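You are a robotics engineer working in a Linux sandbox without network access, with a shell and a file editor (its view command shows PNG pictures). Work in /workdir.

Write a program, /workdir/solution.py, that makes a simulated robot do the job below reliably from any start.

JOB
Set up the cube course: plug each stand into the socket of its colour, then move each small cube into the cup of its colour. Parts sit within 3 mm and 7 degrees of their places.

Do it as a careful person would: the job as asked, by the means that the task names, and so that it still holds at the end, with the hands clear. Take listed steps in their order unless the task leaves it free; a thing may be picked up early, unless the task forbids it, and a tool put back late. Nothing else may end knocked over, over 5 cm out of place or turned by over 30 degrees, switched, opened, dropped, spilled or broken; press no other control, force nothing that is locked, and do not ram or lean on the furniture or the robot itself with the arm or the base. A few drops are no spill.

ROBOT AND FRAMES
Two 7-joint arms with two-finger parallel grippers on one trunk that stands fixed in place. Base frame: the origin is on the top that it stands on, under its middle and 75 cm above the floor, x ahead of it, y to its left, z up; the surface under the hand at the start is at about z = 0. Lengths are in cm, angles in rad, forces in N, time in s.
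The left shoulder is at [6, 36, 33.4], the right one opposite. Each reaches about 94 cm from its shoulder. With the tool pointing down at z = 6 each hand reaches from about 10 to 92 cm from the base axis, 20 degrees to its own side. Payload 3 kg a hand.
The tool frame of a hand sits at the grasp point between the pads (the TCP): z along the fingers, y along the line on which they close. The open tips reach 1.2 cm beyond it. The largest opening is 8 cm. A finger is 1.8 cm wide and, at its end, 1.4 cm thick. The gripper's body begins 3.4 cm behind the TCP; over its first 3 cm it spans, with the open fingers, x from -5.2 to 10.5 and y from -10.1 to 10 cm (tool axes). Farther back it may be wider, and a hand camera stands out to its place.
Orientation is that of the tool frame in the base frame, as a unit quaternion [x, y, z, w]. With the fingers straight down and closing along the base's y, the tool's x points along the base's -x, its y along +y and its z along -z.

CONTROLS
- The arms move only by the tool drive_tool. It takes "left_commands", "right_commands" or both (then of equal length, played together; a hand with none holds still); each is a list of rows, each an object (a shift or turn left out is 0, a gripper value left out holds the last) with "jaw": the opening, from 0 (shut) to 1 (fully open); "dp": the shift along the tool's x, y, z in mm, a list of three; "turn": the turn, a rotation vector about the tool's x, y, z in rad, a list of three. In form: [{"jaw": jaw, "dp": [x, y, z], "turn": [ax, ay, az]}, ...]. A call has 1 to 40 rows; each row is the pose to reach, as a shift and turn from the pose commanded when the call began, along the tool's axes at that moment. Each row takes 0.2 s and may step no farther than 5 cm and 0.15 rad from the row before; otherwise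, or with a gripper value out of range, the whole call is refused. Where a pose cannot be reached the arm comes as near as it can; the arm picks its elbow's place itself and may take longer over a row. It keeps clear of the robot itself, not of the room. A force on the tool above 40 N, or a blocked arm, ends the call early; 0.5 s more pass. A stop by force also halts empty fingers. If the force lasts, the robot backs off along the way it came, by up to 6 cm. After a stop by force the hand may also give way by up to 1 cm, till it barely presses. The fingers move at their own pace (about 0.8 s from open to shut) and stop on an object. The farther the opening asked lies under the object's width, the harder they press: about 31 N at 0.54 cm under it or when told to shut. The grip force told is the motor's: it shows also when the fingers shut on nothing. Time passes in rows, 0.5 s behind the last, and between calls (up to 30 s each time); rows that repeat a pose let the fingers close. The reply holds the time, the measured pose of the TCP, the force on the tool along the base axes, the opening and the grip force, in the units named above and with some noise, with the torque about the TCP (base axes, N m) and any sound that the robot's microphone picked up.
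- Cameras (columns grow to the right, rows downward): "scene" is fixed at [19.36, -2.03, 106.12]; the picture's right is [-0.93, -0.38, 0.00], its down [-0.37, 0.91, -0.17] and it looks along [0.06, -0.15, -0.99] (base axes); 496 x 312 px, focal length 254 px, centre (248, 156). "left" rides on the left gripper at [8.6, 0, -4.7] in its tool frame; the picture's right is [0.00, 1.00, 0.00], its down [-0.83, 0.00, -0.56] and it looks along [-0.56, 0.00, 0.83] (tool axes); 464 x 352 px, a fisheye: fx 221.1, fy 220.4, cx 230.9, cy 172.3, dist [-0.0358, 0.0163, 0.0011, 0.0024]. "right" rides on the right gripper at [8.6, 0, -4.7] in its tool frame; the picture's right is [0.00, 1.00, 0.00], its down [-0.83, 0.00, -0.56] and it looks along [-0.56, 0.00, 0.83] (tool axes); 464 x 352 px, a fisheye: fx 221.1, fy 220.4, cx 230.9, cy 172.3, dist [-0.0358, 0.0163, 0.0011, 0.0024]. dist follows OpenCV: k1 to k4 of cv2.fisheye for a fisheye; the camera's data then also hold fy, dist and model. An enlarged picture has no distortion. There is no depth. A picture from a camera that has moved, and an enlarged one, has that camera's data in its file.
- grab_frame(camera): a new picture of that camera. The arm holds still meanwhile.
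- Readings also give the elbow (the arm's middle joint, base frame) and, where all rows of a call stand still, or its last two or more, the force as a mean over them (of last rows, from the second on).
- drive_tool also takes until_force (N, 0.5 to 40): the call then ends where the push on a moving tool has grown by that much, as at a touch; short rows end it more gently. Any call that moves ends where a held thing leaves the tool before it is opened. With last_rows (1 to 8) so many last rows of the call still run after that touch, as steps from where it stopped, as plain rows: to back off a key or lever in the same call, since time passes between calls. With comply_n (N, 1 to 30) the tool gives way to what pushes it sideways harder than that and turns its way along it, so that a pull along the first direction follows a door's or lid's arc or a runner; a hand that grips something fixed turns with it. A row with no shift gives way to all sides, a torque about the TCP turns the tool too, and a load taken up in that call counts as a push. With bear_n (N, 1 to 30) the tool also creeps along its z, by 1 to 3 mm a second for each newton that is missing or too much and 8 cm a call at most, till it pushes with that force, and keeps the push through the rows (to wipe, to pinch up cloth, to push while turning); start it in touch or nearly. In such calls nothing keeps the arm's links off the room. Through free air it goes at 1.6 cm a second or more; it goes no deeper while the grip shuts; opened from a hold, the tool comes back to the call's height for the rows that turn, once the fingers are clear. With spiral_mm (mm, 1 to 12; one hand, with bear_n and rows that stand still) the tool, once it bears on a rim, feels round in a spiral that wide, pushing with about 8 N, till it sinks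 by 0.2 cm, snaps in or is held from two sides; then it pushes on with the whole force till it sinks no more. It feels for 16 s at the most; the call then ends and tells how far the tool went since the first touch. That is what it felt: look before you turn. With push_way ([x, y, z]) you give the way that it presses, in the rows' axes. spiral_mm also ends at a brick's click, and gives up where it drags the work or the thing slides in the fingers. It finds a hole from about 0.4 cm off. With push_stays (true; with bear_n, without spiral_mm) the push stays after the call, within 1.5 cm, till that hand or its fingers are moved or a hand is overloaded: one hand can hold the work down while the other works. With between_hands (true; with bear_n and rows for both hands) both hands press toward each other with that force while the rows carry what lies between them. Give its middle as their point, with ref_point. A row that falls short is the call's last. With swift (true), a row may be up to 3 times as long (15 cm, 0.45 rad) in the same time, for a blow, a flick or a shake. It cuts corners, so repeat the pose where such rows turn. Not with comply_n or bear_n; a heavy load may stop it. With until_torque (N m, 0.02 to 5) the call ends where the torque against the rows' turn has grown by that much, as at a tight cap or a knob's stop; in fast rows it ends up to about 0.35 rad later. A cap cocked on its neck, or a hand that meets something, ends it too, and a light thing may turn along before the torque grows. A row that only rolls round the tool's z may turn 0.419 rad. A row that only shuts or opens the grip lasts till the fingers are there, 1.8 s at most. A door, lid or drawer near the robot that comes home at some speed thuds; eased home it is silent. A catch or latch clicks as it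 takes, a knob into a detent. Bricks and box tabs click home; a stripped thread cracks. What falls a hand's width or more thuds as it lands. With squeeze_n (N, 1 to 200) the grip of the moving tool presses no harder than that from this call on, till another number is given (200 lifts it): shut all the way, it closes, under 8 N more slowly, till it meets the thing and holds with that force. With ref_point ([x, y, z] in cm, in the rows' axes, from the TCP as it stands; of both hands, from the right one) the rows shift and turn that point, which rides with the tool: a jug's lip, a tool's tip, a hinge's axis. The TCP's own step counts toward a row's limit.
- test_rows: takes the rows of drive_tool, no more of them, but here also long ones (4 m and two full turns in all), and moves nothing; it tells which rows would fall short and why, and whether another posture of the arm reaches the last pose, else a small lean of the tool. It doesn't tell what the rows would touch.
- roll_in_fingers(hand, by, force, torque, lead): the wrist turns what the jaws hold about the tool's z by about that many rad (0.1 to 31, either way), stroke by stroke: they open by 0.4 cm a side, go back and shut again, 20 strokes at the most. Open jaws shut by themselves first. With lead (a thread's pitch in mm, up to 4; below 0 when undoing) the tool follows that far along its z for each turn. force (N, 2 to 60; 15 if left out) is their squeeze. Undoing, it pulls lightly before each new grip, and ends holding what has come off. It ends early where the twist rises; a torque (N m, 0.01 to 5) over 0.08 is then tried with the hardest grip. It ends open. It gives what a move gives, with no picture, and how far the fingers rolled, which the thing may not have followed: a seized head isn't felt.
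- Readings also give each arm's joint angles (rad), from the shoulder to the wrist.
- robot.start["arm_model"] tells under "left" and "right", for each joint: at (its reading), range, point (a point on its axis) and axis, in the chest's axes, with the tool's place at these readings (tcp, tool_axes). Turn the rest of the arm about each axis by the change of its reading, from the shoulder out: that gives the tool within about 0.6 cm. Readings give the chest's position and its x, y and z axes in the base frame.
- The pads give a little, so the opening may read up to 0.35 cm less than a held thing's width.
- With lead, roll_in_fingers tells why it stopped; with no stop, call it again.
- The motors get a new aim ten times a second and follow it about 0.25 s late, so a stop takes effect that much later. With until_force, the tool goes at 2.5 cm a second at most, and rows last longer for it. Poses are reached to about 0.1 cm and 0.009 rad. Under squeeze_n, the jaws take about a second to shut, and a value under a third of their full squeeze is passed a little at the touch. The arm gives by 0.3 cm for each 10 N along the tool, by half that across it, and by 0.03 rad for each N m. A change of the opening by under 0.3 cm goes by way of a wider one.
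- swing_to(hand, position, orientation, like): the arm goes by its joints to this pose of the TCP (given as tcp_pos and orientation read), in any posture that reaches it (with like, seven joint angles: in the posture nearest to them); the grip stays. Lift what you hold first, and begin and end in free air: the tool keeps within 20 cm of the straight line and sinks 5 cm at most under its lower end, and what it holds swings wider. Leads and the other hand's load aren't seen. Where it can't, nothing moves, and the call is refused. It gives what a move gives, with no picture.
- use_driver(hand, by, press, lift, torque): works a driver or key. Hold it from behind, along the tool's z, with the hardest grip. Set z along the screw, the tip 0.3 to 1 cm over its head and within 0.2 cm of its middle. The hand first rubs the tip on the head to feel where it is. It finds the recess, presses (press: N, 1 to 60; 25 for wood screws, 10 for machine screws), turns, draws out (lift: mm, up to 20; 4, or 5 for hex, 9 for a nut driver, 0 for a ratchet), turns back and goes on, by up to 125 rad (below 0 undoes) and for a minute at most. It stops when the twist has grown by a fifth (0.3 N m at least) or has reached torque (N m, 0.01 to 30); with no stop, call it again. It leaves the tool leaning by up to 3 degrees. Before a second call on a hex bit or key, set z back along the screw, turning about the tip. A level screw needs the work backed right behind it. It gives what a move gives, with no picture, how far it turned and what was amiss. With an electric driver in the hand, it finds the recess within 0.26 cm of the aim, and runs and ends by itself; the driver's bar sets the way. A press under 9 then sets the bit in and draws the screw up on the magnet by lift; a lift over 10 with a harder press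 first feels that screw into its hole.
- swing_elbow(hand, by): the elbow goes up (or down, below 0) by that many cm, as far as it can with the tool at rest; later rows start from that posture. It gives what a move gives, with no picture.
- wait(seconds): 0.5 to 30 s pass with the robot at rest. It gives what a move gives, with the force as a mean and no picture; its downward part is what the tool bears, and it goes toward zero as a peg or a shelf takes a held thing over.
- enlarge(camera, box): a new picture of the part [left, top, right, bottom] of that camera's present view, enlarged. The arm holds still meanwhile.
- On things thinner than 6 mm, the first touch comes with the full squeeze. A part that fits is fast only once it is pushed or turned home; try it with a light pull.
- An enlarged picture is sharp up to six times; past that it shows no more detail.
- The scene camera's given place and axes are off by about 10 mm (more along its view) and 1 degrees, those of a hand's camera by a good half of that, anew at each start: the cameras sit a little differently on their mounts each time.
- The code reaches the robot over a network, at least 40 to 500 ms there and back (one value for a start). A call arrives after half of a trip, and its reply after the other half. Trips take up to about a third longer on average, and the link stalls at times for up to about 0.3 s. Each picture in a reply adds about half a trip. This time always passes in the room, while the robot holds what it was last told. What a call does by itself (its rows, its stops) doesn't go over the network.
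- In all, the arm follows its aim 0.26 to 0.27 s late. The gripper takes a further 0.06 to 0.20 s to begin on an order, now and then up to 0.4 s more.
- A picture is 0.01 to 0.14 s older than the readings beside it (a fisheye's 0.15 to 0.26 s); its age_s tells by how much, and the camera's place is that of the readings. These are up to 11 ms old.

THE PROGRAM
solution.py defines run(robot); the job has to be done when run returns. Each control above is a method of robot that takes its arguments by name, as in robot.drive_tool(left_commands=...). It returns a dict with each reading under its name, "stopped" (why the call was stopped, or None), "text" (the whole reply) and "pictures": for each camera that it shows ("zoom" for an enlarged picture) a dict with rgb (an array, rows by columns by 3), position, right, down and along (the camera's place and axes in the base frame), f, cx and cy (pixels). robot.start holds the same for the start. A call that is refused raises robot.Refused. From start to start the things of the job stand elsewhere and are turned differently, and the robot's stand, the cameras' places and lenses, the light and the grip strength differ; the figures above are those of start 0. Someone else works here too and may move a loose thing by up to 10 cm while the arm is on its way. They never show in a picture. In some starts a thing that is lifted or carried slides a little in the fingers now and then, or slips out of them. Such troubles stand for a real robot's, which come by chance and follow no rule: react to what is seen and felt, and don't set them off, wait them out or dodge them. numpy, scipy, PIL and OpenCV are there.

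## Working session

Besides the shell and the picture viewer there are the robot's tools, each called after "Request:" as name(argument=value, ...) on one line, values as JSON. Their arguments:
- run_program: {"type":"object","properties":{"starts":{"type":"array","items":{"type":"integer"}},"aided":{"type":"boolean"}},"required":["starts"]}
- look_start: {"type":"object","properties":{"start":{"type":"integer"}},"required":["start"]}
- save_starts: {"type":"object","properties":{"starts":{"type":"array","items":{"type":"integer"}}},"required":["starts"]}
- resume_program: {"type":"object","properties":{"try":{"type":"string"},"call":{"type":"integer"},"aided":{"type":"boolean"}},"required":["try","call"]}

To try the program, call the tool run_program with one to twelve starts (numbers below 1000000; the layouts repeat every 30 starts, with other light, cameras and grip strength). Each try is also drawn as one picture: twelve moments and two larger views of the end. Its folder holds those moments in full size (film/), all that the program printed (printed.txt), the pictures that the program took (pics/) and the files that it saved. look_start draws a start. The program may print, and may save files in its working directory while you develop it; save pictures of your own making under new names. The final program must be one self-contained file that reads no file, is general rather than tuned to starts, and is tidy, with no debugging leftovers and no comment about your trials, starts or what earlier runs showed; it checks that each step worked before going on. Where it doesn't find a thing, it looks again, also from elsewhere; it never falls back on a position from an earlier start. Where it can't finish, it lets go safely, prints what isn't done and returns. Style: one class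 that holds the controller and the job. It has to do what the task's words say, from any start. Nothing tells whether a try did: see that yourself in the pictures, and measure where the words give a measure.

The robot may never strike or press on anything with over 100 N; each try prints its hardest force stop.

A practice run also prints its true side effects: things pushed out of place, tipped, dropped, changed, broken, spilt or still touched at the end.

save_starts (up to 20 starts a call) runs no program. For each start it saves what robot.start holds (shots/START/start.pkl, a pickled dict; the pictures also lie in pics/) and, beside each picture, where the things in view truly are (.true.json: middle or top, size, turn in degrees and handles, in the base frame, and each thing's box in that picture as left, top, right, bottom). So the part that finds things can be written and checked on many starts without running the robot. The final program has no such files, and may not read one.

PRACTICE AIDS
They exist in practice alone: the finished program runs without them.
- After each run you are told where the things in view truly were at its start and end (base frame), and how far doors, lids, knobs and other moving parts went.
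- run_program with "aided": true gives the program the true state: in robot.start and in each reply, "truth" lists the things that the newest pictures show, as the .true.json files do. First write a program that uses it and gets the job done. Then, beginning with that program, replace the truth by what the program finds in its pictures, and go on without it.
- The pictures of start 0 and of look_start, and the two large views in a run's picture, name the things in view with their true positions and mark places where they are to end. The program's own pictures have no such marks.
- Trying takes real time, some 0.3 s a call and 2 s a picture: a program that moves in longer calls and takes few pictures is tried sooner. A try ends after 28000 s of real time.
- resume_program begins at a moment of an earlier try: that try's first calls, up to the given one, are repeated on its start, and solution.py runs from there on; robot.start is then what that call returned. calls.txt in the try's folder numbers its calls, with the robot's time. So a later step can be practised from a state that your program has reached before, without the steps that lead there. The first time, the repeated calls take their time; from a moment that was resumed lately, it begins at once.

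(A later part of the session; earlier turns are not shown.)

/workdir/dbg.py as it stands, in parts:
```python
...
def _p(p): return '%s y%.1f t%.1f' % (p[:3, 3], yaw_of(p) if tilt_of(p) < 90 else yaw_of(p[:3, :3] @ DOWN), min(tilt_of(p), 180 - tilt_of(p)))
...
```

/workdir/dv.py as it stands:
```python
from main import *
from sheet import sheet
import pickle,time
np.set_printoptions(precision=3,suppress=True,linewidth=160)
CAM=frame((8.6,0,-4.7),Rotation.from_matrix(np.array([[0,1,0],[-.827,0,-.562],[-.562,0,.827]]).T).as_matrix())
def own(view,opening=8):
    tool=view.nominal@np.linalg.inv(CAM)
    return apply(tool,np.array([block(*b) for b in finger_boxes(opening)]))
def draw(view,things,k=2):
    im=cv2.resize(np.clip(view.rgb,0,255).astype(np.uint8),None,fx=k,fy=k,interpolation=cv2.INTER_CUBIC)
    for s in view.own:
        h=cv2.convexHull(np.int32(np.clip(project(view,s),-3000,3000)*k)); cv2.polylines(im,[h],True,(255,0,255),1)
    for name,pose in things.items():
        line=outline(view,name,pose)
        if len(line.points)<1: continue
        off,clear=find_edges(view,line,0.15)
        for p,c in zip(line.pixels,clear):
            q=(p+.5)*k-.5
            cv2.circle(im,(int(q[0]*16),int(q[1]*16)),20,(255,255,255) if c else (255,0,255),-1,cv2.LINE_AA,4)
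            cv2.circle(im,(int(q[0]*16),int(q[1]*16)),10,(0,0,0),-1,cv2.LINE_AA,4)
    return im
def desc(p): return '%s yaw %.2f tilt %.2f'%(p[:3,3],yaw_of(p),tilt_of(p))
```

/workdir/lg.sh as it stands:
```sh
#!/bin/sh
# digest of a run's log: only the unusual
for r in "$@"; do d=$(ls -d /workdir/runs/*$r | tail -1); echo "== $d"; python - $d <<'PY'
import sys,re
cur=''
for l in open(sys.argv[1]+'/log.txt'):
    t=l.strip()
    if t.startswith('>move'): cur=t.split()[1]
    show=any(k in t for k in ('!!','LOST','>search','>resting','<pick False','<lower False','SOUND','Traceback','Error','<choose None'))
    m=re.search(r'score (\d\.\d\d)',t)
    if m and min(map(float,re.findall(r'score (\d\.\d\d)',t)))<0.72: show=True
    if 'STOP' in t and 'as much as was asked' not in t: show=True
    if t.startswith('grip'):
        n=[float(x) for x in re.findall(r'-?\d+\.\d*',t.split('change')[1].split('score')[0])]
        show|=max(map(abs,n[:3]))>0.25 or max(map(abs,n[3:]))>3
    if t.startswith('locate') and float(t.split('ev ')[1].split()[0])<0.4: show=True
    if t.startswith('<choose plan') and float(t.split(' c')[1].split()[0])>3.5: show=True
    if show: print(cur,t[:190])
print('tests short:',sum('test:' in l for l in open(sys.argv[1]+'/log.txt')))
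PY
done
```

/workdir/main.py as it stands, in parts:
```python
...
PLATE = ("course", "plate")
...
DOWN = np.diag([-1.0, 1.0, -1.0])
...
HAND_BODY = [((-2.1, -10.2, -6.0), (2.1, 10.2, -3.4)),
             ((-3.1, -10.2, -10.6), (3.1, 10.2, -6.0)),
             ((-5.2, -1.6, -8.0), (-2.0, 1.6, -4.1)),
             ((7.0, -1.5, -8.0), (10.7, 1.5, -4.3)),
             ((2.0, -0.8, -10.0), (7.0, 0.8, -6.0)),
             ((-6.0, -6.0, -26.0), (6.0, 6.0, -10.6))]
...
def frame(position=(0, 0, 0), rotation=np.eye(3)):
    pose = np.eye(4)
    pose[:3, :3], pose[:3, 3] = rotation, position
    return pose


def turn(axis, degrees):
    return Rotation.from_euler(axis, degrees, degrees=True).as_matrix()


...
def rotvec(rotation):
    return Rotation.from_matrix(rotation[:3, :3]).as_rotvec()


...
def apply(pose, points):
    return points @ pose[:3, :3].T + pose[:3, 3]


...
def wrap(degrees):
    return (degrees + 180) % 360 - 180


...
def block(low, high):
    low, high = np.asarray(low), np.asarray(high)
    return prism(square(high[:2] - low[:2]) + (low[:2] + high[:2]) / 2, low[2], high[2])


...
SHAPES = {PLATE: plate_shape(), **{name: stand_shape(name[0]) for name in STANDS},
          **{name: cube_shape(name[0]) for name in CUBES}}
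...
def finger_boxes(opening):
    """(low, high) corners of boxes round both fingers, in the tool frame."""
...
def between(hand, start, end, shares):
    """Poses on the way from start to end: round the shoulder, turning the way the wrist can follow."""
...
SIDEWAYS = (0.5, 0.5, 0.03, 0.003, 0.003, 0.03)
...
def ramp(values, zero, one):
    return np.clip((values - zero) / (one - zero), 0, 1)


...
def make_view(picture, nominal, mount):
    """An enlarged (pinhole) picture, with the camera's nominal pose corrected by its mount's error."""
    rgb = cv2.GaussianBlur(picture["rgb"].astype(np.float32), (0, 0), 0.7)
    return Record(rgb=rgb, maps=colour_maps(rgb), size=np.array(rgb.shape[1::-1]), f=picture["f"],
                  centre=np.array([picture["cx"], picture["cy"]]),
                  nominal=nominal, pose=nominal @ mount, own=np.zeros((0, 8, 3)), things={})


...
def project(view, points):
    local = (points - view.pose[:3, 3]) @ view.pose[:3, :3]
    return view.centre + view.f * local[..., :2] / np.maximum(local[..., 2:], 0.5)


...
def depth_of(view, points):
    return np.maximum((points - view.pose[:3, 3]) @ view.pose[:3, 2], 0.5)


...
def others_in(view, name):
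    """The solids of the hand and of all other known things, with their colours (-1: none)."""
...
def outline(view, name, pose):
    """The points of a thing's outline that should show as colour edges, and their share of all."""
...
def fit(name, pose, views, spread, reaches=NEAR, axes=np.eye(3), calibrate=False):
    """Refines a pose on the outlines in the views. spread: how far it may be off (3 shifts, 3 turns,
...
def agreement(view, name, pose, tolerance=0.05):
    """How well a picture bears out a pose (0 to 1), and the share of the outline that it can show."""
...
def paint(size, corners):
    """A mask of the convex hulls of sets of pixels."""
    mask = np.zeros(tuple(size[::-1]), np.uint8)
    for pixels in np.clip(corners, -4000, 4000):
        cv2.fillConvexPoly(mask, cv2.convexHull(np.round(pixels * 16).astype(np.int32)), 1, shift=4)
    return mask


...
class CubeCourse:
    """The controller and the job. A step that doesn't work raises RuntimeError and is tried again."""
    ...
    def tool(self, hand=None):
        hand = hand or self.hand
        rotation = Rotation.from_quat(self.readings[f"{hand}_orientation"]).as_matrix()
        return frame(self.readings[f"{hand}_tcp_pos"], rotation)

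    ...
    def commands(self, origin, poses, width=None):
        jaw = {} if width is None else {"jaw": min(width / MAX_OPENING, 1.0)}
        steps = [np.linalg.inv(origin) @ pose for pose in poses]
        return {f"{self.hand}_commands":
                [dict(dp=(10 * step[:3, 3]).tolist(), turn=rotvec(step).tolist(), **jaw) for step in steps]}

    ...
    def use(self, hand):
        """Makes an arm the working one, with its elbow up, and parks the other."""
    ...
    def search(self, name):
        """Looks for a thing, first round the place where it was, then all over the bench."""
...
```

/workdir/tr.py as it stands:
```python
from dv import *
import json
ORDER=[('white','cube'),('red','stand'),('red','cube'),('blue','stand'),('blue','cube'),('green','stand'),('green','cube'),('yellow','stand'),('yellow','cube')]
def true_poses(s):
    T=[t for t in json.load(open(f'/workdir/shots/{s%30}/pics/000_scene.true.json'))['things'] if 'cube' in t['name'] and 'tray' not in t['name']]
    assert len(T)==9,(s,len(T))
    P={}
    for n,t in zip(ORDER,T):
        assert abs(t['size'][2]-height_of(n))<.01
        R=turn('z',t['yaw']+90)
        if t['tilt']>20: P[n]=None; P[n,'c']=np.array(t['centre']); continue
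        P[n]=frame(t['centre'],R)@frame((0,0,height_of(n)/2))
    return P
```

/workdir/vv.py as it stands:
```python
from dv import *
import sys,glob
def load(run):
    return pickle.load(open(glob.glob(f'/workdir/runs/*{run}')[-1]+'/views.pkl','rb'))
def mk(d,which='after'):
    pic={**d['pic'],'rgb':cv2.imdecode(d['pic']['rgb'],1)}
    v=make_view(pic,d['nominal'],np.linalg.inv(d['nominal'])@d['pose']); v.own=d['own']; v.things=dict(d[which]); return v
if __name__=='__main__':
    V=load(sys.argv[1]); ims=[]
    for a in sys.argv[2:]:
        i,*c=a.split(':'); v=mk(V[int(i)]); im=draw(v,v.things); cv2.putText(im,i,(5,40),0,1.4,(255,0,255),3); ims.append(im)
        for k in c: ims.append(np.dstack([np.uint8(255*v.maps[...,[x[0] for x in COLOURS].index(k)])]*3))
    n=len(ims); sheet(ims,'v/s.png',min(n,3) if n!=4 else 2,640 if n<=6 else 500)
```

```bash
cd /workdir && ./lg.sh 013_start6 013_start8 013_start11 013_start1 | grep -v ">resting\|<choose None" | cut -c1-220 | head -70; grep -A3 ">move rs" runs/013_start6/log.txt | cut -c1-200 | head; grep "<choose plan" runs/013_start6/log.txt | head -1;  grep "<choose plan" runs/013_start11/log.txt | head -1
```

```text
== /workdir/runs/013_start6
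rs <choose plan(left c6.9 drop0.00 grip[-0.35 -0.   -0.26] pick [ 33.1  -13.75   2.65] y-179.7 t33.2 place [ 19.72 -14.93   5.58] y-179.6 t30.0)
wc grip [-0.02  0.08 -0.55] change [-0.    0.08  0.01] [ 0.21 -0.14 -0.48] score 0.99/0.81  | base [0. 0. 0.] 0.00 score 0.00/0.00
wc grip [-0.05  0.09 -0.6 ] change [0.   0.09 0.02] [ 0.23 -0.38 -0.34] score 0.99/0.89  | base [0. 0. 0.] 0.00 score 0.00/0.00
rc <choose plan(right c3.8 drop0.00 grip[ 0.31  0.   -0.5 ] pick [ 45.64 -50.73   3.21] y-10.0 t19.7 place [ 19.5  -14.87   8.42] y90.3 t20.0)
yc <choose plan(right c4.4 drop0.00 grip[ 0.31  0.   -0.5 ] pick [ 50.55 -42.96   3.32] y62.2 t19.8 place [ 28.47 -30.07  10.79] y0.8 t20.0)
bc grip [-0.03  0.05 -0.59] change [-0.06  0.05 -0.  ] [-0.05  0.23 -0.03] score 0.97/0.81  | base [-0.01  0.04  0.  ] 0.16 score 0.71/0.81
wc grip [-0.01  0.04 -0.66] change [-0.03  0.04 -0.01] [ 0.25  0.03 -0.09] score 0.98/0.90  | base [ 0.09 -0.2   0.  ] 0.06 score 0.65/0.65
wc grip [-0.02  0.04 -0.68] change [-0.02  0.04 -0.01] [ 0.2  -0.03 -0.04] score 1.00/0.89  | base [ 0.16 -0.2  -0.  ] 0.29 score 0.64/0.70
wc grip [ 0.04  0.04 -0.51] change [-0.04  0.04 -0.01] [ 0.02  0.04 -0.09] score 1.00/0.81  | base [ 0.1  -0.15 -0.  ] 0.08 score 0.67/0.65
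wc grip [ 0.08  0.03 -0.49] change [-0.03  0.03  0.01] [ 0.14  0.01 -0.04] score 1.00/0.81  | base [ 0.13 -0.19 -0.  ] 0.27 score 0.64/0.70
wc grip [ 0.04  0.04 -0.56] change [-0.03  0.04  0.01] [ 0.13 -0.04 -0.04] score 1.00/0.82  | base [ 0.09 -0.18 -0.  ] 0.04 score 0.69/0.61
wc grip [-0.02  0.04 -0.55] change [-0.02  0.04 -0.02] [0.13 0.01 0.02] score 1.00/0.83  | base [ 0.15 -0.13 -0.01] 0.36 score 0.66/0.69
tests short: 0
== /workdir/runs/013_start8
gs track yc LOST [ 43.53 -37.21   3.51] y7.7 t0.1 moved [-0.09 -0.77  0.02] 4.0 score 0.80/0.87
gs locate yc [18] ev 0.27 [ 43.41 -37.     3.62] y1.7 t0.4 0.3s
rs track bs LOST [ 24.38 -21.91   9.49] y-1.1 t0.7 moved [ 0.28  0.75 -0.04] 1.2 score 0.88/0.62
rs track ys LOST [ 28.67 -29.33   8.29] y0.6 t0.8 moved [ 0.37  0.85 -0.04] 0.8 score 0.78/0.84 [ 1.44 -1.44]
rs locate bs [22] ev 0.37 [ 23.85 -22.69   9.24] y-0.0 t0.1 0.1s
rs locate ys [22] ev 0.29 [ 28.11 -30.63   7.89] y0.4 t0.3 0.4s
wc track yc LOST [ 43.49 -36.18   3.62] y3.4 t0.4 moved [ 0.08  0.82 -0.  ] 1.7 score 0.89/1.00
wc track rc LOST [ 50.76 -43.33   3.89] y26.2 t0.2 moved [-0.23  0.85 -0.01] 0.9 score 0.96/1.00
wc grip [ 0.03  0.05 -0.58] change [-0.01  0.05 -0.02] [-0.11  0.74  0.46] score 0.95/0.83  | base [ 0.13  0.04 -0.02] 0.71 score 0.66/0.08
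wc track rc LOST [ 51.12 -42.79   3.93] y24.9 t0.5 moved [ 0.29  0.64 -0.02] 0.4 score 0.80/0.57
wc locate rc [38] ev 0.18 [ 50.65 -44.75   3.27] y27.7 t0.1 0.2s
wc grip [-0.02  0.05 -0.59] change [-0.12  0.05 -0.04] [0.06 0.46 0.26] score 0.99/0.83  | base [-0.08  0.2  -0.01] 0.11 score 0.34/0.38
wc track yc LOST [ 43.65 -35.66   3.57] y5.3 t0.4 moved [ 0.19  0.95 -0.02] 0.6 score 0.93/0.53
wc locate rc [38, 40] ev 0.27 [ 50.66 -44.75   3.19] y25.0 t0.1 0.5s
wc locate yc [40] ev 0.05 [ 43.38 -36.95   3.16] y97.2 t0.1 0.3s
rc <choose plan(right c5.2 drop0.00 grip[ 0.31  0.   -0.5 ] pick [ 50.77 -44.7    2.62] y25.0 t20.0 place [ 19.7  -14.9    8.41] y89.6 t20.0)
rc track yc LOST [ 43.66 -36.09   3.21] y5.5 t0.2 moved [0.27 0.69 0.02] 1.1 score 0.85/0.60
rc track rc LOST [ 51.13 -43.99   3.21] y24.9 t0.1 moved [0.47 0.76 0.02] 0.2 score 0.66/1.00
rc locate rc [45] ev 0.39 [ 50.96 -44.     3.77] y26.8 t0.2 0.2s
rc locate yc [45] ev 0.36 [ 43.58 -36.32   3.72] y7.7 t0.2 0.2s
wc grip [-0.13  0.05 -0.54] change [-0.11  0.05  0.01] [0.17 0.65 0.36] score 1.00/0.81  | base [ 0.11  0.05 -0.01] 0.21 score 0.68/0.17
wc grip [-0.12  0.05 -0.52] change [-0.09  0.05  0.  ] [0.   0.59 0.29] score 0.99/0.82  | base [-0.04  0.25 -0.02] 0.42 score 0.53/0.11
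wc grip [-0.1   0.05 -0.52] change [-0.14  0.05 -0.  ] [0.07 0.48 0.42] score 1.00/0.82  | base [ 0.09  0.04 -0.01] 0.06 score 0.70/0.17
wc grip [-0.1   0.05 -0.51] change [-0.12  0.05 -0.05] [-0.01  0.5   0.43] score 0.94/0.82  | base [-0.    0.16 -0.01] 0.27 score 0.63/0.08
wc grip [-0.1   0.06 -0.55] change [-0.07  0.06 -0.04] [0.07 0.52 0.41] score 1.00/0.82  | base [ 0.01  0.27 -0.02] 0.19 score 0.65/0.13
wc grip [-0.1   0.05 -0.44] change [-0.1   0.05  0.04] [0.38 0.52 0.55] score 0.94/0.82  | base [ 0.03  0.16 -0.02] 0.17 score 0.56/0.08
tests short: 2
== /workdir/runs/013_start11
rs <choose plan(left c10.8 drop0.00 grip[ 0.97 -0.    0.52] pick [35.87 -0.72  3.33] y-100.2 t18.3 place [19.62 -8.89  5.49] y89.9 t55.0)
wc grip [ 0.01  0.03 -0.54] change [ 0.03  0.03 -0.01] [ 0.41 -0.43 -0.37] score 0.96/0.83  | base [0. 0. 0.] 0.00 score 0.00/0.00
wc <choose plan(left c4.3 drop0.00 grip[-0.69 -0.    0.47] pick [50.75 -6.22  4.28] y-90.3 t9.7 place [ 19.59 -24.32   5.74] y-90.1 t10.0)
bc track bc  [33.63  4.3   4.1 ] y8.5 t0.2 moved [ 0.08 -0.06 -0.05] 0.2 score 0.55/1.00
tests short: 2
== /workdir/runs/013_start1
gs track rc LOST [ 40.08 -54.89   3.44] y30.8 t0.3 moved [-0.13 -0.76  0.02] 0.3 score 0.82/1.00
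gs locate rc [18] ev 0.34 [ 40.23 -54.06   3.82] y29.5 t0.2 0.1s
rs track yc LOST [ 47.81 -56.49   3.97] y12.6 t0.1 moved [ 0.09  0.78 -0.01] 0.9 score 0.00/0.69
rs locate yc [22] ev 0.00 None 0.1s
rs locate yc [22, 23] ev 0.00 None 0.1s
rs locate yc [22, 23, 25] ev 0.00 None 0.1s
wc locate yc [23, 25, 26, 27] ev 0.00 None 0.2s
wc grip [ 0.1   0.04 -0.55] change [ 0.03  0.04 -0.01] [ 0.18 -0.36 -0.43] score 0.81/0.81  | base [0. 0. 0.] 0.00 score 0.00/0.00
wc locate yc [25, 26, 27, 29] ev 0.00 None 0.0s
wc locate yc [27, 29, 30, 31] ev 0.00 None 0.1s
wc grip [-0.01  0.03 -0.44] change [-0.01  0.03  0.04] [ 0.13 -0.23 -0.08] score 0.92/0.82  | base [0. 0. 0.] 0.00 score 0.00/0.00
wc locate yc [29, 30, 31, 33] ev 0.00 None 0.1s
wc locate yc [31, 33, 34, 35] ev 0.00 None 0.1s
wc grip [ 0.1   0.03 -0.59] change [0.02 0.03 0.02] [ 0.12 -0.18 -0.39] score 0.81/0.87  | base [0. 0. 0.] 0.00 score 0.00/0.00
wc locate yc [33, 34, 35, 37] ev 0.00 None 0.1s
rc <choose plan(right c6.6 drop0.00 grip[ 0.45  0.   -0.43] pick [ 40.38 -53.97   3.23] y29.5 t30.2 place [ 19.6  -19.74   8.35] y90.5 t30.0)
rc locate yc [34, 35, 37, 38] ev 0.23 [ 47.56 -57.13   3.95] y13.5 t0.1 0.3s
rc locate yc [35, 37, 38, 40] ev 0.00 None 0.1s
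gc locate yc [37, 38, 40, 41] ev 0.00 None 0.1s
gc locate yc [38, 40, 41, 43] ev 0.00 None 0.1s
yc >search yc
>move rs
 >choose <generator object cheapest at 
 <choose plan(left c6.9 drop0.00 grip[-0.35 -0.   -0.26] pick [ 33.1  -13.75   2.65] y-179.7 t33.2 place [ 19.72 -14.93   5.58] y-179.6 t30.0)
 >pick plan(left c6.9 drop0.00 grip[-0.35 -0.   -0.26] pick [ 33.1  -13.75   2.65] y-179.7 t33.2 place [ 19.72 -14.93   5.58] y-179.6 t30.0)
 <choose plan(left c6.9 drop0.00 grip[-0.35 -0.   -0.26] pick [ 33.1  -13.75   2.65] y-179.7 t33.2 place [ 19.72 -14.93   5.58] y-179.6 t30.0)
 <choose plan(left c10.8 drop0.00 grip[ 0.97 -0.    0.52] pick [35.87 -0.72  3.33] y-100.2 t18.3 place [19.62 -8.89  5.49] y89.9 t55.0)
```

```bash
cd /workdir && cat > e7.py <<'EOF'


import re
def run(robot):
    j=CubeCourse(robot); out=open('log.txt','w')
    def scan(y,z,lean,yaw,show=False):
        R=turn('z',yaw)@turn('y',lean)@DOWN
        xs=np.arange(25,18.4,-0.2)
        start=frame((27,y,z),R)
        poses=between(j.hand,j.tool(),start,np.linspace(0,1,6)[1:])+[frame((x,y,z),R) for x in xs]
        t=robot.test_rows(**j.commands(j.tool(),poses))['text']
        m=re.search(r'rows? (\d+)',t)
        k=int(m.group(1)) if m and 'short' in t else None
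        print(j.hand,y,z,lean,yaw,'first short row',k,'x=%.1f'%xs[k-6] if k and k>5 else '',t[:400 if show else 130].replace('\n',' '),file=out,flush=True)
    j.use('left')
    for y in (-35.1,-30.1):
        for z in (6.5,8.0):
            for lean in (0,-10,-20,-30):
                scan(y,z,lean,-180,lean==0 and z==6.5)
    for lean in (30,45,60): scan(-35.1,6,lean,0); scan(-30.1,6,lean,0)
    j.use('right')
    for y in (-35.1,-30.1):
        for lean in (-10,-20,-30): scan(y,6.5,lean,-180)
        for lean in (30,45): scan(y,6.5,lean,0)
EOF
cat main.py e7.py > solution.py
```

```text
(no output)
```

Request:
run_program(starts=[1])

```text
start 1: the program ran to its end; ended at 21 s after 36 calls; force stops 0; side effects: none; picture: runs/014_start1/film.png
truly, at the start (base frame, cm): small cube middle [48.9, -42.8, 2.0], turned 135.0 degrees; cube stand middle [41.7, -22.4, 3.0], turned 152.0 degrees; small cube middle [40.1, -53.9, 2.0], turned 119.0 degrees; cube stand middle [33.1, -12.3, 4.2], turned 7.0 degrees; small blue cube middle [25.3, 3.2, 2.2], turned -125.0 degrees; cube stand middle [40.3, -32.2, 3.6], turned -178.0 degrees; small cube middle [52.0, -22.9, 2.0], turned -51.0 degrees; cube stand middle [40.5, -38.6, 4.2], turned 2.0 degrees; small cube middle [47.6, -57.3, 2.0], turned 103.0 degrees; four-way jumper socket middle [55.7, -5.5, 0.3], turned -10.0 degrees; spare ribbon cable middle [46.5, -6.2, 0.3]; white jumper wire middle [47.1, -7.1, 0.3]; black jumper wire middle [47.3, -7.0, 0.3]; cube tray middle [27.0, -50.0, 1.0], turned -86.0 degrees; far silicone mat middle [52.8, 7.4, 0.2], turned -91.0 degrees; four-way jumper plug middle [39.5, -12.0, 0.1], turned -121.0 degrees
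truly, at the end (base frame, cm): small cube middle [48.9, -42.8, 2.0], turned 135.0 degrees; cube stand middle [41.7, -22.4, 3.0], turned 152.0 degrees; small cube middle [40.1, -53.9, 2.0], turned 119.0 degrees; cube stand middle [33.1, -12.3, 4.2], turned 7.0 degrees; small blue cube middle [25.3, 3.2, 2.2], turned -125.0 degrees; cube stand middle [40.3, -32.2, 3.6], turned -178.0 degrees; small cube middle [52.0, -22.9, 2.0], turned -51.0 degrees; cube stand middle [40.5, -38.6, 4.2], turned 2.0 degrees; small cube middle [47.6, -57.3, 2.0], turned 103.0 degrees; coarse current knob middle [49.1, 32.1, 7.1], turned to 27.0 degrees (shut 0.0, open 270.0); marker pen middle [58.0, -36.0, 0.9], turned -65.0 degrees; coarse voltage knob middle [49.9, 35.1, 7.1], turned to 40.5 degrees (shut 0.0, open 270.0); penlight cell middle [60.1, -50.0, 0.7], turned -85.0 degrees; fine current knob middle [49.1, 32.2, 4.7], turned to 185.0 degrees (shut 0.0, open 270.0); stand holder middle [40.2, -29.0, 0.7], turned -88.0 degrees; bench power supply middle [59.3, 30.9, 6.9], turned -105.0 degrees
truly, parts that move: coarse current knob turns from 0 (shut) to 270 (open) degrees: 27 at the start, 27 to 27 on the way, 27 at the end; coarse voltage knob turns from 0 (shut) to 270 (open) degrees: 40.5 at the start, 40.5 to 40.5 on the way, 40.5 at the end; fine current knob turns from 0 (shut) to 270 (open) degrees: 185 at the start, 185 to 185 on the way, 185 at the end
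```

```bash
cd /workdir && cut -c1-420 runs/014_start1/log.txt; python vv.py 013_start8 18 22 38 45; cp v/s.png v/s1.png; python vv.py 013_start11 $(grep -B3 "track bc  \[33.63" runs/013_start11/log.txt | grep -o "view[0-9]*" | tail -1 | cut -c5-):b
```

```text
left -35.1 6.5 0 -180 first short row 27 x=20.8 left hand would fall short: row 27, 28, 29, 30, 31, 32, 33, 34, 35, 36, 37, 38, 39 (row 27: the arm would meet the robot's body; short by 0.5 cm and 0.0 rad; no clear posture reaches the last pose from here; it does with the tool turned by [0.0, 0.524, 0.0] rad about the base axes)
left -35.1 6.5 -10 -180 first short row 31 x=20.0 left hand would fall short: row 31, 32, 33, 34, 35, 36, 37, 38, 39 (row 31: the arm would meet the robot's body; short by 0.4 cm a
left -35.1 6.5 -20 -180 first short row 36 x=19.0 left hand would fall short: row 36, 37, 38, 39 (row 36: the arm would meet the robot's body; short by 0.4 cm and 0.0 rad; no clear
left -35.1 6.5 -30 -180 first short row None  every row is in reach
left -35.1 8.0 0 -180 first short row 27 x=20.8 left hand would fall short: row 27, 28, 29, 30, 31, 32, 33, 34, 35, 36, 37, 38, 39 (row 27: the arm would meet the other arm; shor
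left -35.1 8.0 -10 -180 first short row 31 x=20.0 left hand would fall short: row 31, 32, 33, 34, 35, 36, 37, 38, 39 (row 31: the arm would meet the robot's body; short by 0.4 cm a
left -35.1 8.0 -20 -180 first short row 36 x=19.0 left hand would fall short: row 36, 37, 38, 39 (row 36: the arm would meet the robot's body; short by 0.3 cm and 0.0 rad; no clear
left -35.1 8.0 -30 -180 first short row None  every row is in reach
left -30.1 6.5 0 -180 first short row 30 x=20.2 left hand would fall short: row 30, 31, 32, 33, 34, 35, 36, 37, 38, 39 (row 30: the arm would meet the robot's body; short by 0.4 cm and 0.0 rad; no clear posture reaches the last pose from here; it does with the tool turned by [-0.367, 0.367, 0.0] rad about the base axes)
left -30.1 6.5 -10 -180 first short row 34 x=19.4 left hand would fall short: row 34, 35, 36, 37, 38, 39 (row 34: the arm would meet the robot's body; short by 0.3 cm and 0.0 rad; 
left -30.1 6.5 -20 -180 first short row None  every row is in reach
left -30.1 6.5 -30 -180 first short row None  every row is in reach
left -30.1 8.0 0 -180 first short row 30 x=20.2 left hand would fall short: row 30, 31, 32, 33, 34, 35, 36, 37, 38, 39 (row 30: the arm would meet the robot's body; short by 0.4 
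left -30.1 8.0 -10 -180 first short row 34 x=19.4 left hand would fall short: row 34, 35, 36, 37, 38, 39 (row 34: the arm would meet the robot's body; short by 0.3 cm and 0.0 rad; 
left -30.1 8.0 -20 -180 first short row None  every row is in reach
left -30.1 8.0 -30 -180 first short row None  every row is in reach
left -35.1 6 30 0 first short row 24 x=21.4 left hand would fall short: row 24, 25, 26, 27, 28, 29, 30, 31, 32, 33, 34, 35, 36, 37, 38, 39 (row 24: the arm would meet the rob
left -30.1 6 30 0 first short row 29 x=20.4 left hand would fall short: row 29, 30, 31, 32, 33, 34, 35, 36, 37, 38, 39 (row 29: the arm would meet the robot's body; short by 
left -35.1 6 45 0 first short row None  every row is in reach
left -30.1 6 45 0 first short row None  every row is in reach
left -35.1 6 60 0 first short row 4  left hand would fall short: row 4, 5, 6, 7, 8, 9, 10, 11, 12, 13, 14, 15, 16, 17, 18, 19, 20 (row 4: the arm is stretched; short b
left -30.1 6 60 0 first short row None  every row is in reach
right -35.1 6.5 -10 -180 first short row 5  right hand would fall short: row 5, 6, 7, 8, 9, 10, 11, 12, 13, 14, 15, 16, 17, 18, 19, 20, 21, 22, 23, 24, 25, 26, 27, 28, 29, 30
right -35.1 6.5 -20 -180 first short row 6 x=25.0 right hand would fall short: row 6, 7, 8, 9, 10, 11, 12, 13, 14, 15, 16, 17, 18, 19, 20, 21, 22, 23, 24, 25, 26, 27, 28, 29, 30, 3
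right -35.1 6.5 -30 -180 first short row 21 x=22.0 right hand would fall short: row 21, 22, 23, 24, 25, 26, 27, 28, 29, 30, 31, 32, 33, 34, 35, 36, 37, 38, 39 (row 21: joint 4, 7 at
right -35.1 6.5 30 0 first short row 31 x=20.0 right hand would fall short: row 31, 32, 33, 34, 35, 36, 37, 38, 39 (row 31: the arm would meet the robot's body; short by 0.5 cm 
right -35.1 6.5 45 0 first short row None  every row is in reach
right -30.1 6.5 -10 -180 first short row 5  right hand would fall short: row 5, 6, 7, 8, 9, 10, 11, 12, 13, 14, 15, 16, 17, 18, 19, 20, 21, 22, 23, 24, 25, 26, 27, 28, 29, 30
right -30.1 6.5 -20 -180 first short row 12 x=23.8 right hand would fall short: row 12, 13, 14, 15, 16, 17, 18, 19, 20, 21, 22, 23, 24, 25, 26, 27, 28, 29, 30, 31, 32, 33, 34, 35, 3
right -30.1 6.5 -30 -180 first short row 32 x=19.8 right hand would fall short: row 32, 33, 34, 35, 36, 37, 38, 39 (row 32: joint 4, 7 at its end (1 is at the shoulder); short by 0.
right -30.1 6.5 30 0 first short row 37 x=18.8 right hand would fall short: row 37, 38, 39 (row 37: the arm would meet the robot's body; short by 0.4 cm and 0.0 rad; another pos
right -30.1 6.5 45 0 first short row None  every row is in reach
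```

View /workdir/v/s.png

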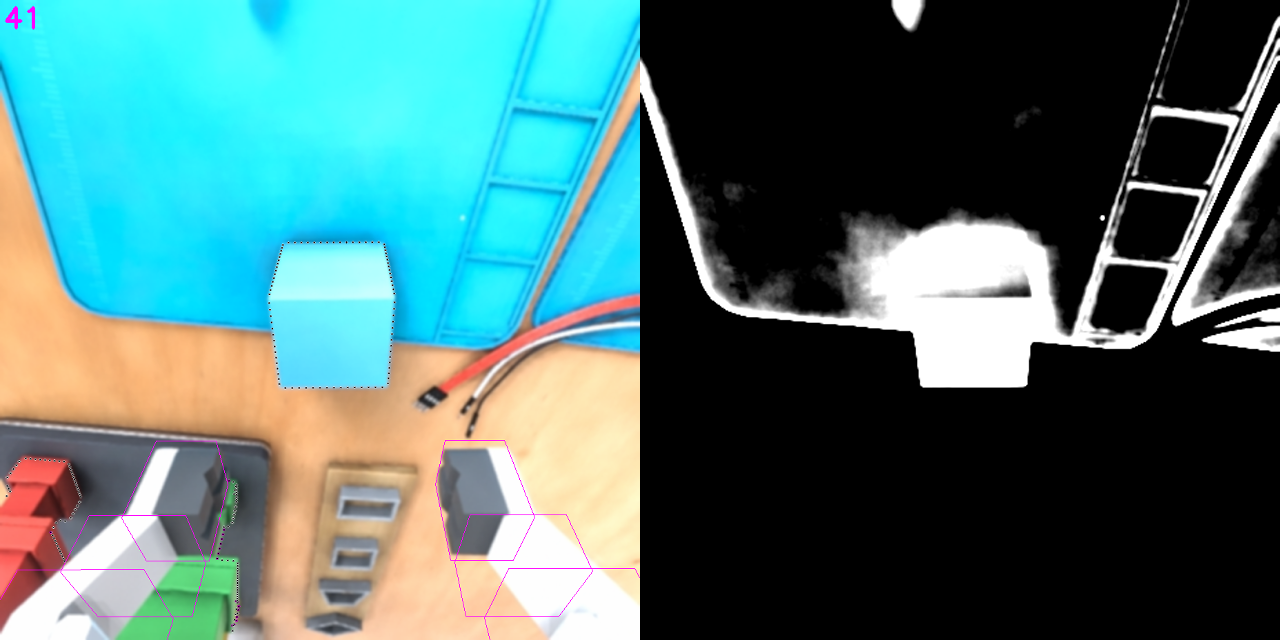

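View /workdir/v/s1.png

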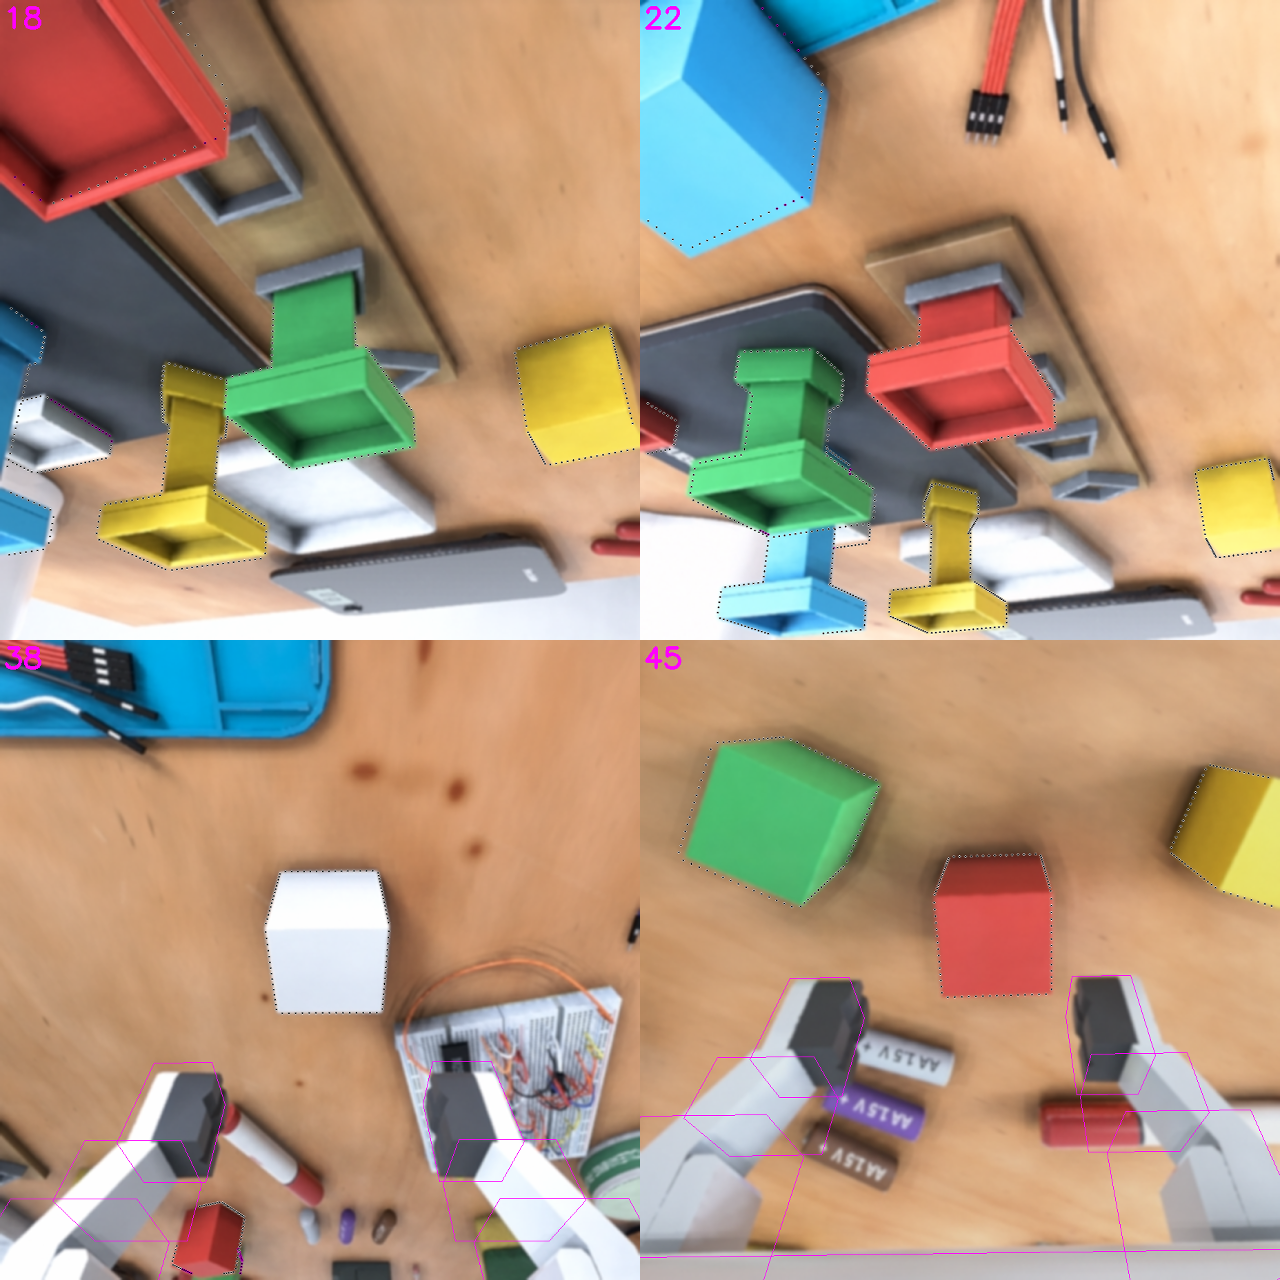

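```bash
cd /workdir && cat > t10.py <<'EOF'
from vv import *
for run in sys.argv[1:]:
    V=load(run); seen=set()
    for d in V[4:]:
        if d['hand'] in seen or np.allclose(d['nominal'],d['pose']): continue
        m=np.linalg.inv(d['nominal'])@d['pose']
        if d is V[6] or d is V[7] or d is V[8]: continue
        seen.add(d['hand']); print(run,d['hand'],m[:3,3],np.degrees(rotvec(m)), _p(d['before'][PLATE]) if 0 else desc(d['before'][PLATE]))
EOF
python t10.py 012_start0 013_start6 013_start8 013_start11 013_start1; grep -E "locate|LOOK view[0-9] " runs/013_start8/log.txt | head -22 | cut -c1-120;  sed -n '/>survey/,/locate/p' runs/013_start8/log.txt | grep drive | cut -c1-90
```

```text
012_start0 right [-0.07  -0.76   0.075] [-0.322 -0.374 -0.105] [ 24.003 -17.534   0.025] yaw 0.13 tilt 0.00
012_start0 left [-0.512  0.29   0.522] [-0.077  0.112  0.097] [ 24.    -17.485   0.023] yaw 0.19 tilt 0.00
013_start6 right [ 0.14   0.067 -1.218] [-0.425 -0.484 -0.4  ] [ 24.006 -22.5    -0.024] yaw 0.24 tilt 0.00
013_start6 left [ 0.305 -0.26   0.605] [0.062 0.533 0.284] [ 24.005 -22.495  -0.027] yaw 0.43 tilt 0.00
013_start8 right [ 0.906 -0.766 -0.047] [-0.235  0.267  0.27 ] [ 23.985 -22.5    -0.061] yaw -0.11 tilt 0.00
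013_start8 left [ 0.373 -0.47   0.311] [ 0.825 -0.467  0.319] [ 24.006 -22.474  -0.089] yaw -0.32 tilt 0.00
013_start11 right [-0.014 -0.011 -0.587] [-0.323 -0.219 -0.5  ] [ 24.001 -17.489   0.003] yaw 0.24 tilt 0.00
013_start11 left [ 0.226 -0.202 -0.213] [0.382 0.05  0.128] [ 24.004 -17.49   -0.009] yaw -0.12 tilt 0.00
013_start1 right [ 0.007 -0.157 -0.068] [ 0.431 -0.24  -0.334] [ 23.966 -27.473  -0.013] yaw 0.74 tilt 0.00
013_start1 left [-0.173 -0.077 -0.699] [ 0.02   0.327 -0.013] [ 23.995 -27.498  -0.029] yaw 0.33 tilt 0.00
  #5 LOOK view0 f224
  #8 LOOK view1 f424
  #11 LOOK view2 f333
  #14 LOOK view3 f371
 #17 LOOK view4 f255
 #21 LOOK view5 f255
  #26 LOOK view6 f423
  #29 LOOK view7 f333
  #32 LOOK view8 f367
 #35 LOOK view9 f254
 locate bs [4, 5, 9, 10] ev 1.01 [ 36.1  -19.87   8.69] y-0.7 t0.5 0.4s
 locate ys [4, 5, 9, 10] ev 0.81 [ 36.09 -32.65   7.52] y90.2 t0.2 3.3s
 locate gs [4, 5, 9, 10] ev 0.87 [ 36.13 -26.31   6.06] y-90.7 t0.3 0.6s
 locate rs [4, 5, 9, 10] ev 0.92 [ 36.19 -13.5    4.98] y90.5 t0.4 0.6s
 locate wc [4, 5, 9, 10] ev 1.13 [ 51.74 -18.23   3.45] y47.3 t0.2 0.4s
 locate rc [4, 5, 9, 10] ev 1.06 [ 50.99 -44.17   3.9 ] y27.1 t0.2 0.3s
 locate gc [4, 5, 9, 10] ev 0.72 [ 50.05 -52.49   4.27] y-1.9 t0.2 0.3s
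 locate yc [4, 5, 9, 10] ev 1.12 [ 43.62 -36.44   3.49] y11.7 t0.2 0.3s
 locate bc [4, 5, 9, 10] ev 0.95 [33.93 -2.48  4.06] y6.6 t0.6 0.3s
  locate yc [18] ev 0.27 [ 43.41 -37.     3.62] y1.7 t0.4 0.3s
  locate bs [22] ev 0.37 [ 23.85 -22.69   9.24] y-0.0 t0.1 0.1s
  locate ys [22] ev 0.29 [ 28.11 -30.63   7.89] y0.4 t0.3 0.4s
  #4 drive t8  [ 32.11 -19.95  30.57] y76.5 t14.8 F [0.2, 0.4, -0.2] w 8.01 j3 0.31  
  #7 drive t10  [ 26.   -18.92  24.42] y80.4 t20.0 F [-0.6, 0.9, -0.4] w 8.01 j3 0.45  
  #10 drive t15  [ 31.36 -25.42  18.59] y150.6 t15.2 F [0.3, -0.5, -0.9] w 8.01 j3 0.48  
  #13 drive t23  [ 27.41 -22.02  21.82] y10.8 t14.9 F [0.2, -0.1, 0.2] w 8.01 j3 1.11  
 #16 drive t26  [ 43.07 -23.06  28.4 ] y24.3 t9.9 F [0.3, 0.4, 0.2] w 8.01 j3 1.18  
 #20 drive t32  [ 52.88 -47.77  28.56] y-8.8 t9.8 F [-0.4, -0.5, -0.5] w 8.01 j3 -0.02  
  #25 drive t41  [ 22.46 -25.49  24.51] y-117.8 t19.9 F [0.2, -0.1, -0.5] w 8.02 j3 0.23  
  #28 drive t46  [ 24.54 -23.05  19.84] y-48.1 t10.1 F [-0.8, -0.6, -0.7] w 8.02 j3 0.09  
  #31 drive t54  [ 22.05 -22.26  21.77] y172.5 t14.7 F [-0.2, -0.1, -0.3] w 8.02 j3 0.34  
 #34 drive t61  [ 47.46 -12.93  28.61] y-76.1 t9.9 F [-0.1, -0.2, 0.1] w 8.02 j3 0.05  
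 #37 drive t64  [28.22  1.38 28.42] y-41.1 t10.1 F [-0.6, 0.7, 0.4] w 8.02 j3 0.04  
```

```bash
cd /workdir && cat > t11.py <<'EOF'
from vv import *
from tr import true_poses
BC=('blue','cube'); out=[]
def add(tag,v,p):
    if outline(v,BC,p).share<0.8: return
    p=fit(BC,p,[v],SIDEWAYS); sc=v.f/depth_of(v,p[:3,3])
    m=paint(v.size,project(v,apply(p,SHAPES[BC].solids)))
    d_in=cv2.distanceTransform(m,cv2.DIST_L2,3); d_out=cv2.distanceTransform(1-m,cv2.DIST_L2,3)
    oth=cv2.dilate(paint(v.size,project(v,others_in(v,BC)[0])),np.ones((9,9)))>0
    h,s,val=cv2.split(cv2.cvtColor(v.rgb/255,cv2.COLOR_RGB2HSV))
    bl=cv2.erode(np.uint8((abs(h-195)<28)&(s>.3)),np.ones((5,5)))>0
    out.append((tag,v.rgb,(d_in>2.5)&~oth,bl&(d_out>2.5)&(d_out<1.0*sc+2.5)&~oth,bl&(d_out>1.5*sc)&~oth,v,p))
for r in sorted(glob.glob('runs/*/views.pkl')):
    V=pickle.load(open(r,'rb'))
    last=[d['after'][BC] for d in V if BC in d['after'] and d['after'][BC][2,3]<5]
    for i,d in enumerate(V):
        if d['held']==BC: break
        if i in (4,9,10) or (i+1<len(V) and V[i+1]['held']==BC):
            v=mk(d); v.things={**V[11]['before'],**v.things} if i<11 else v.things; add(r[5:16]+'/%d'%i,v,last[-1])
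for s,L in pickle.load(open('D.pkl','rb')):
    for k,(tag,h,pic,nom,tool,m,plate) in enumerate(L):
        if tag=='cal': continue
        v=make_view(pic,nom,m); v.own=apply(tool,np.array([block(*b) for b in finger_boxes(8)+HAND_BODY[:1]])); v.things={PLATE:plate}
        add('D%d/%d'%(s,k),v,true_poses(s)[BC])
pickle.dump(out,open('B.pkl','wb'))
q=lambda a,p:' '.join('%3.0f'%x for x in np.percentile(a,p)) if len(a)>20 else '-'
for tag,rgb,i,r,f,v,p in out:
    h,s,val=cv2.split(cv2.cvtColor(rgb/255,cv2.COLOR_RGB2HSV)); b=h-55*np.minimum(s,.8)
    print('%-16s'%tag,'cube',q(b[i],[3,20,50]),'| ring',q(b[r],[50,80,97]),'| far',q(b[f],[10,50,90]),'| sat cube',q(100*s[i],[50,97]),'ring',q(100*s[r],[3,50]),'far',q(100*s[f],[3,50]))
EOF
OMP_NUM_THREADS=1 python t11.py
```

```text
012_start0//10   cube 161 163 164 | ring 148 149 151 | far 146 149 152 | sat cube  50  71 ring  69  93 far  51  73
012_start0//39   cube 161 161 162 | ring 148 149 150 | far 145 147 149 | sat cube  59  68 ring  85  99 far  64  84
013_start1//10   cube 163 163 163 | ring 150 151 152 | far 149 155 163 | sat cube  41  44 ring  68  86 far  33  58
013_start1//56   cube 159 161 162 | ring 150 151 152 | far 147 149 152 | sat cube  58  77 ring  73  90 far  56  69
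013_start11/9    cube 157 158 158 | ring 147 150 155 | far 144 147 150 | sat cube  45  75 ring  77  89 far  72  81
013_start11/10   cube 161 162 163 | ring 148 149 151 | far 147 149 152 | sat cube  54  73 ring  85  94 far  58  74
013_start11/41   cube 152 154 156 | ring 147 150 151 | far 138 141 146 | sat cube  56  64 ring  89  99 far  70  83
013_start6//9    cube 157 158 159 | ring 145 146 147 | far 143 148 151 | sat cube  41  74 ring  70  86 far  50  61
013_start6//10   cube 158 158 159 | ring 144 145 147 | far 142 147 151 | sat cube  41  46 ring  74  90 far  44  65
013_start6//46   cube 155 156 158 | ring 145 146 147 | far 142 143 146 | sat cube  68  77 ring  73  94 far  78  93
013_start8//4    cube 161 162 163 | ring 148 150 152 | far 148 150 152 | sat cube  52  70 ring  71  80 far  57  68
013_start8//9    cube 162 164 165 | ring 150 151 153 | far 148 152 154 | sat cube  51  75 ring  82  89 far  62  71
013_start8//10   cube 161 161 162 | ring 151 152 152 | far 147 150 153 | sat cube  58  76 ring  89  94 far  50  69
013_start8//54   cube 161 162 163 | ring 151 152 153 | far 147 149 151 | sat cube  63  74 ring  86  95 far  67  83
D6/0             cube 157 159 161 | ring 147 147 148 | far 146 148 153 | sat cube  69  79 ring  85  93 far  66  89
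D6/10            cube 157 158 158 | ring 144 145 146 | far 141 146 150 | sat cube  43  67 ring  69  87 far  49  68
D1/0             cube 159 160 164 | ring 150 150 152 | far 148 150 156 | sat cube  61  82 ring  74  88 far  60  78
D1/9             cube 158 159 165 | ring 151 152 153 | far 151 155 160 | sat cube  36  82 ring  63  83 far  37  54
D1/10            cube 161 162 162 | ring 150 151 152 | far 147 150 155 | sat cube  56  66 ring  83  94 far  53  74
D11/0            cube 159 162 163 | ring 147 148 149 | far 146 149 153 | sat cube  63  76 ring  81  89 far  71  88
D11/4            cube -32 164 164 | ring 149 150 151 | far 147 149 161 | sat cube  51  70 ring  68  84 far  71  81
D11/9            cube 161 164 164 | ring 148 150 154 | far 147 150 153 | sat cube  48  75 ring  76  87 far  68  80
D11/10           cube 161 162 163 | ring 149 149 150 | far 146 149 152 | sat cube  57  74 ring  91  98 far  62  79
D13/0            cube 159 161 161 | ring 148 149 150 | far 146 149 159 | sat cube  67  74 ring  87  94 far  70  87
D13/9            cube 159 160 161 | ring 149 151 152 | far 145 148 152 | sat cube  52  79 ring  75  87 far  70  80
D13/10           cube 158 160 162 | ring 150 151 152 | far 146 148 151 | sat cube  59  81 ring  91  96 far  64  82
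D18/0            cube 158 160 161 | ring 148 149 150 | far 147 150 159 | sat cube  67  79 ring  85  94 far  63  90
D18/4            cube 158 160 163 | ring 148 149 150 | far 146 149 157 | sat cube  49  79 ring  75  83 far  75  87
D18/9            cube 155 156 156 | ring 147 148 150 | far 143 149 151 | sat cube  52  78 ring  86  92 far  78  91
D18/10           cube 159 159 160 | ring 148 148 149 | far 144 146 150 | sat cube  59  68 ring  88  98 far  68  87
D20/0            cube 158 161 162 | ring 145 145 146 | far 143 145 153 | sat cube  62  69 ring  81  87 far  72  88
D20/9            cube 153 154 155 | ring 147 149 150 | far 139 144 151 | sat cube  54  76 ring  85  89 far  75  86
D20/10           cube 159 160 161 | ring 149 150 150 | far 144 146 150 | sat cube  64  72 ring  88  93 far  67  85
D24/0            cube 157 159 161 | ring 148 149 150 | far 147 149 158 | sat cube  62  77 ring  85  91 far  69  89
D24/10           cube 159 160 160 | ring 149 149 150 | far 144 146 150 | sat cube  56  74 ring  87  93 far  63  85
```

```bash
cd /workdir && cat > t12.py <<'EOF'
from vv import *
B=pickle.load(open('B.pkl','rb')); BC=('blue','cube')
def bm(rgb,k,clip,floor,lo,hi,ceil=154):
    hue,saturation,value=cv2.split(cv2.cvtColor(rgb/255,cv2.COLOR_RGB2HSV)); value=value/max(np.percentile(value,85),.05)
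    b=hue-k*np.minimum(saturation,clip)+(k-55)*0.7
    bluish=ramp(abs(wrap(hue-198)),28,21)*np.maximum(ramp(saturation,.38,.5),ramp(saturation*value,.2,.3))
    on=(bluish>.9)&(b<157); mat=np.clip(np.median(b[on]),floor,ceil) if on.mean()>.05 else max(147,floor)
    return (bluish*ramp(b-mat,lo,hi)*ramp(value,.08,.16)).astype(np.float32)
for par in [(55,.8,0,2.5,6.5),(55,.9,146.5,2.5,6.5),(55,.85,147,2.5,6.5),(55,.9,147.5,2.5,6.5),(55,1,147.5,2.5,6.5),(55,.9,148,3,7),(65,.85,147,3,7),(65,.9,148,3,7),(45,.9,148,2.5,6.5)]:
    R=[]
    for tag,rgb,i,r,f,v,p in B:
        m=bm(rgb,*par); v.maps[...,3]=m; q=fit(BC,p,[v],SIDEWAYS)
        R.append((m[i].mean(),m[r].mean(),m[f].mean(),agreement(v,BC,q)[0]))
    R=np.array(R); print(par,'in %.2f min %.2f | ring %.2f max %.2f | far %.2f max %.2f | score %.2f'%(R[:,0].mean(),R[:,0].min(),R[:,1].mean(),R[:,1].max(),R[:,2].mean(),R[:,2].max(),R[:,3].mean()),np.sort(R[:,3])[:5])
EOF
OMP_NUM_THREADS=1 python t12.py
```

```text
(55, 0.8, 0, 2.5, 6.5) in 0.99 min 0.88 | ring 0.04 max 0.63 | far 0.09 max 0.26 | score 0.88 [0.554 0.693 0.719 0.726 0.763]
(55, 0.9, 146.5, 2.5, 6.5) in 0.99 min 0.88 | ring 0.00 max 0.06 | far 0.09 max 0.27 | score 0.90 [0.731 0.749 0.774 0.817 0.821]
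(55, 0.85, 147, 2.5, 6.5) in 0.99 min 0.88 | ring 0.00 max 0.06 | far 0.08 max 0.27 | score 0.91 [0.724 0.753 0.774 0.818 0.823]
(55, 0.9, 147.5, 2.5, 6.5) in 0.99 min 0.88 | ring 0.00 max 0.05 | far 0.08 max 0.27 | score 0.91 [0.724 0.753 0.774 0.82  0.822]
(55, 1, 147.5, 2.5, 6.5) in 0.99 min 0.88 | ring 0.00 max 0.05 | far 0.08 max 0.27 | score 0.91 [0.724 0.753 0.774 0.82  0.822]
(55, 0.9, 148, 3, 7) in 0.98 min 0.84 | ring 0.00 max 0.04 | far 0.07 max 0.23 | score 0.90 [0.725 0.765 0.774 0.811 0.823]
(65, 0.85, 147, 3, 7) in 0.99 min 0.82 | ring 0.00 max 0.04 | far 0.09 max 0.43 | score 0.90 [0.724 0.762 0.775 0.796 0.811]
(65, 0.9, 148, 3, 7) in 0.98 min 0.82 | ring 0.00 max 0.03 | far 0.09 max 0.43 | score 0.91 [0.725 0.767 0.775 0.797 0.823]
(45, 0.9, 148, 2.5, 6.5) in 0.97 min 0.67 | ring 0.00 max 0.06 | far 0.07 max 0.16 | score 0.89 [0.478 0.677 0.728 0.753 0.774]
```

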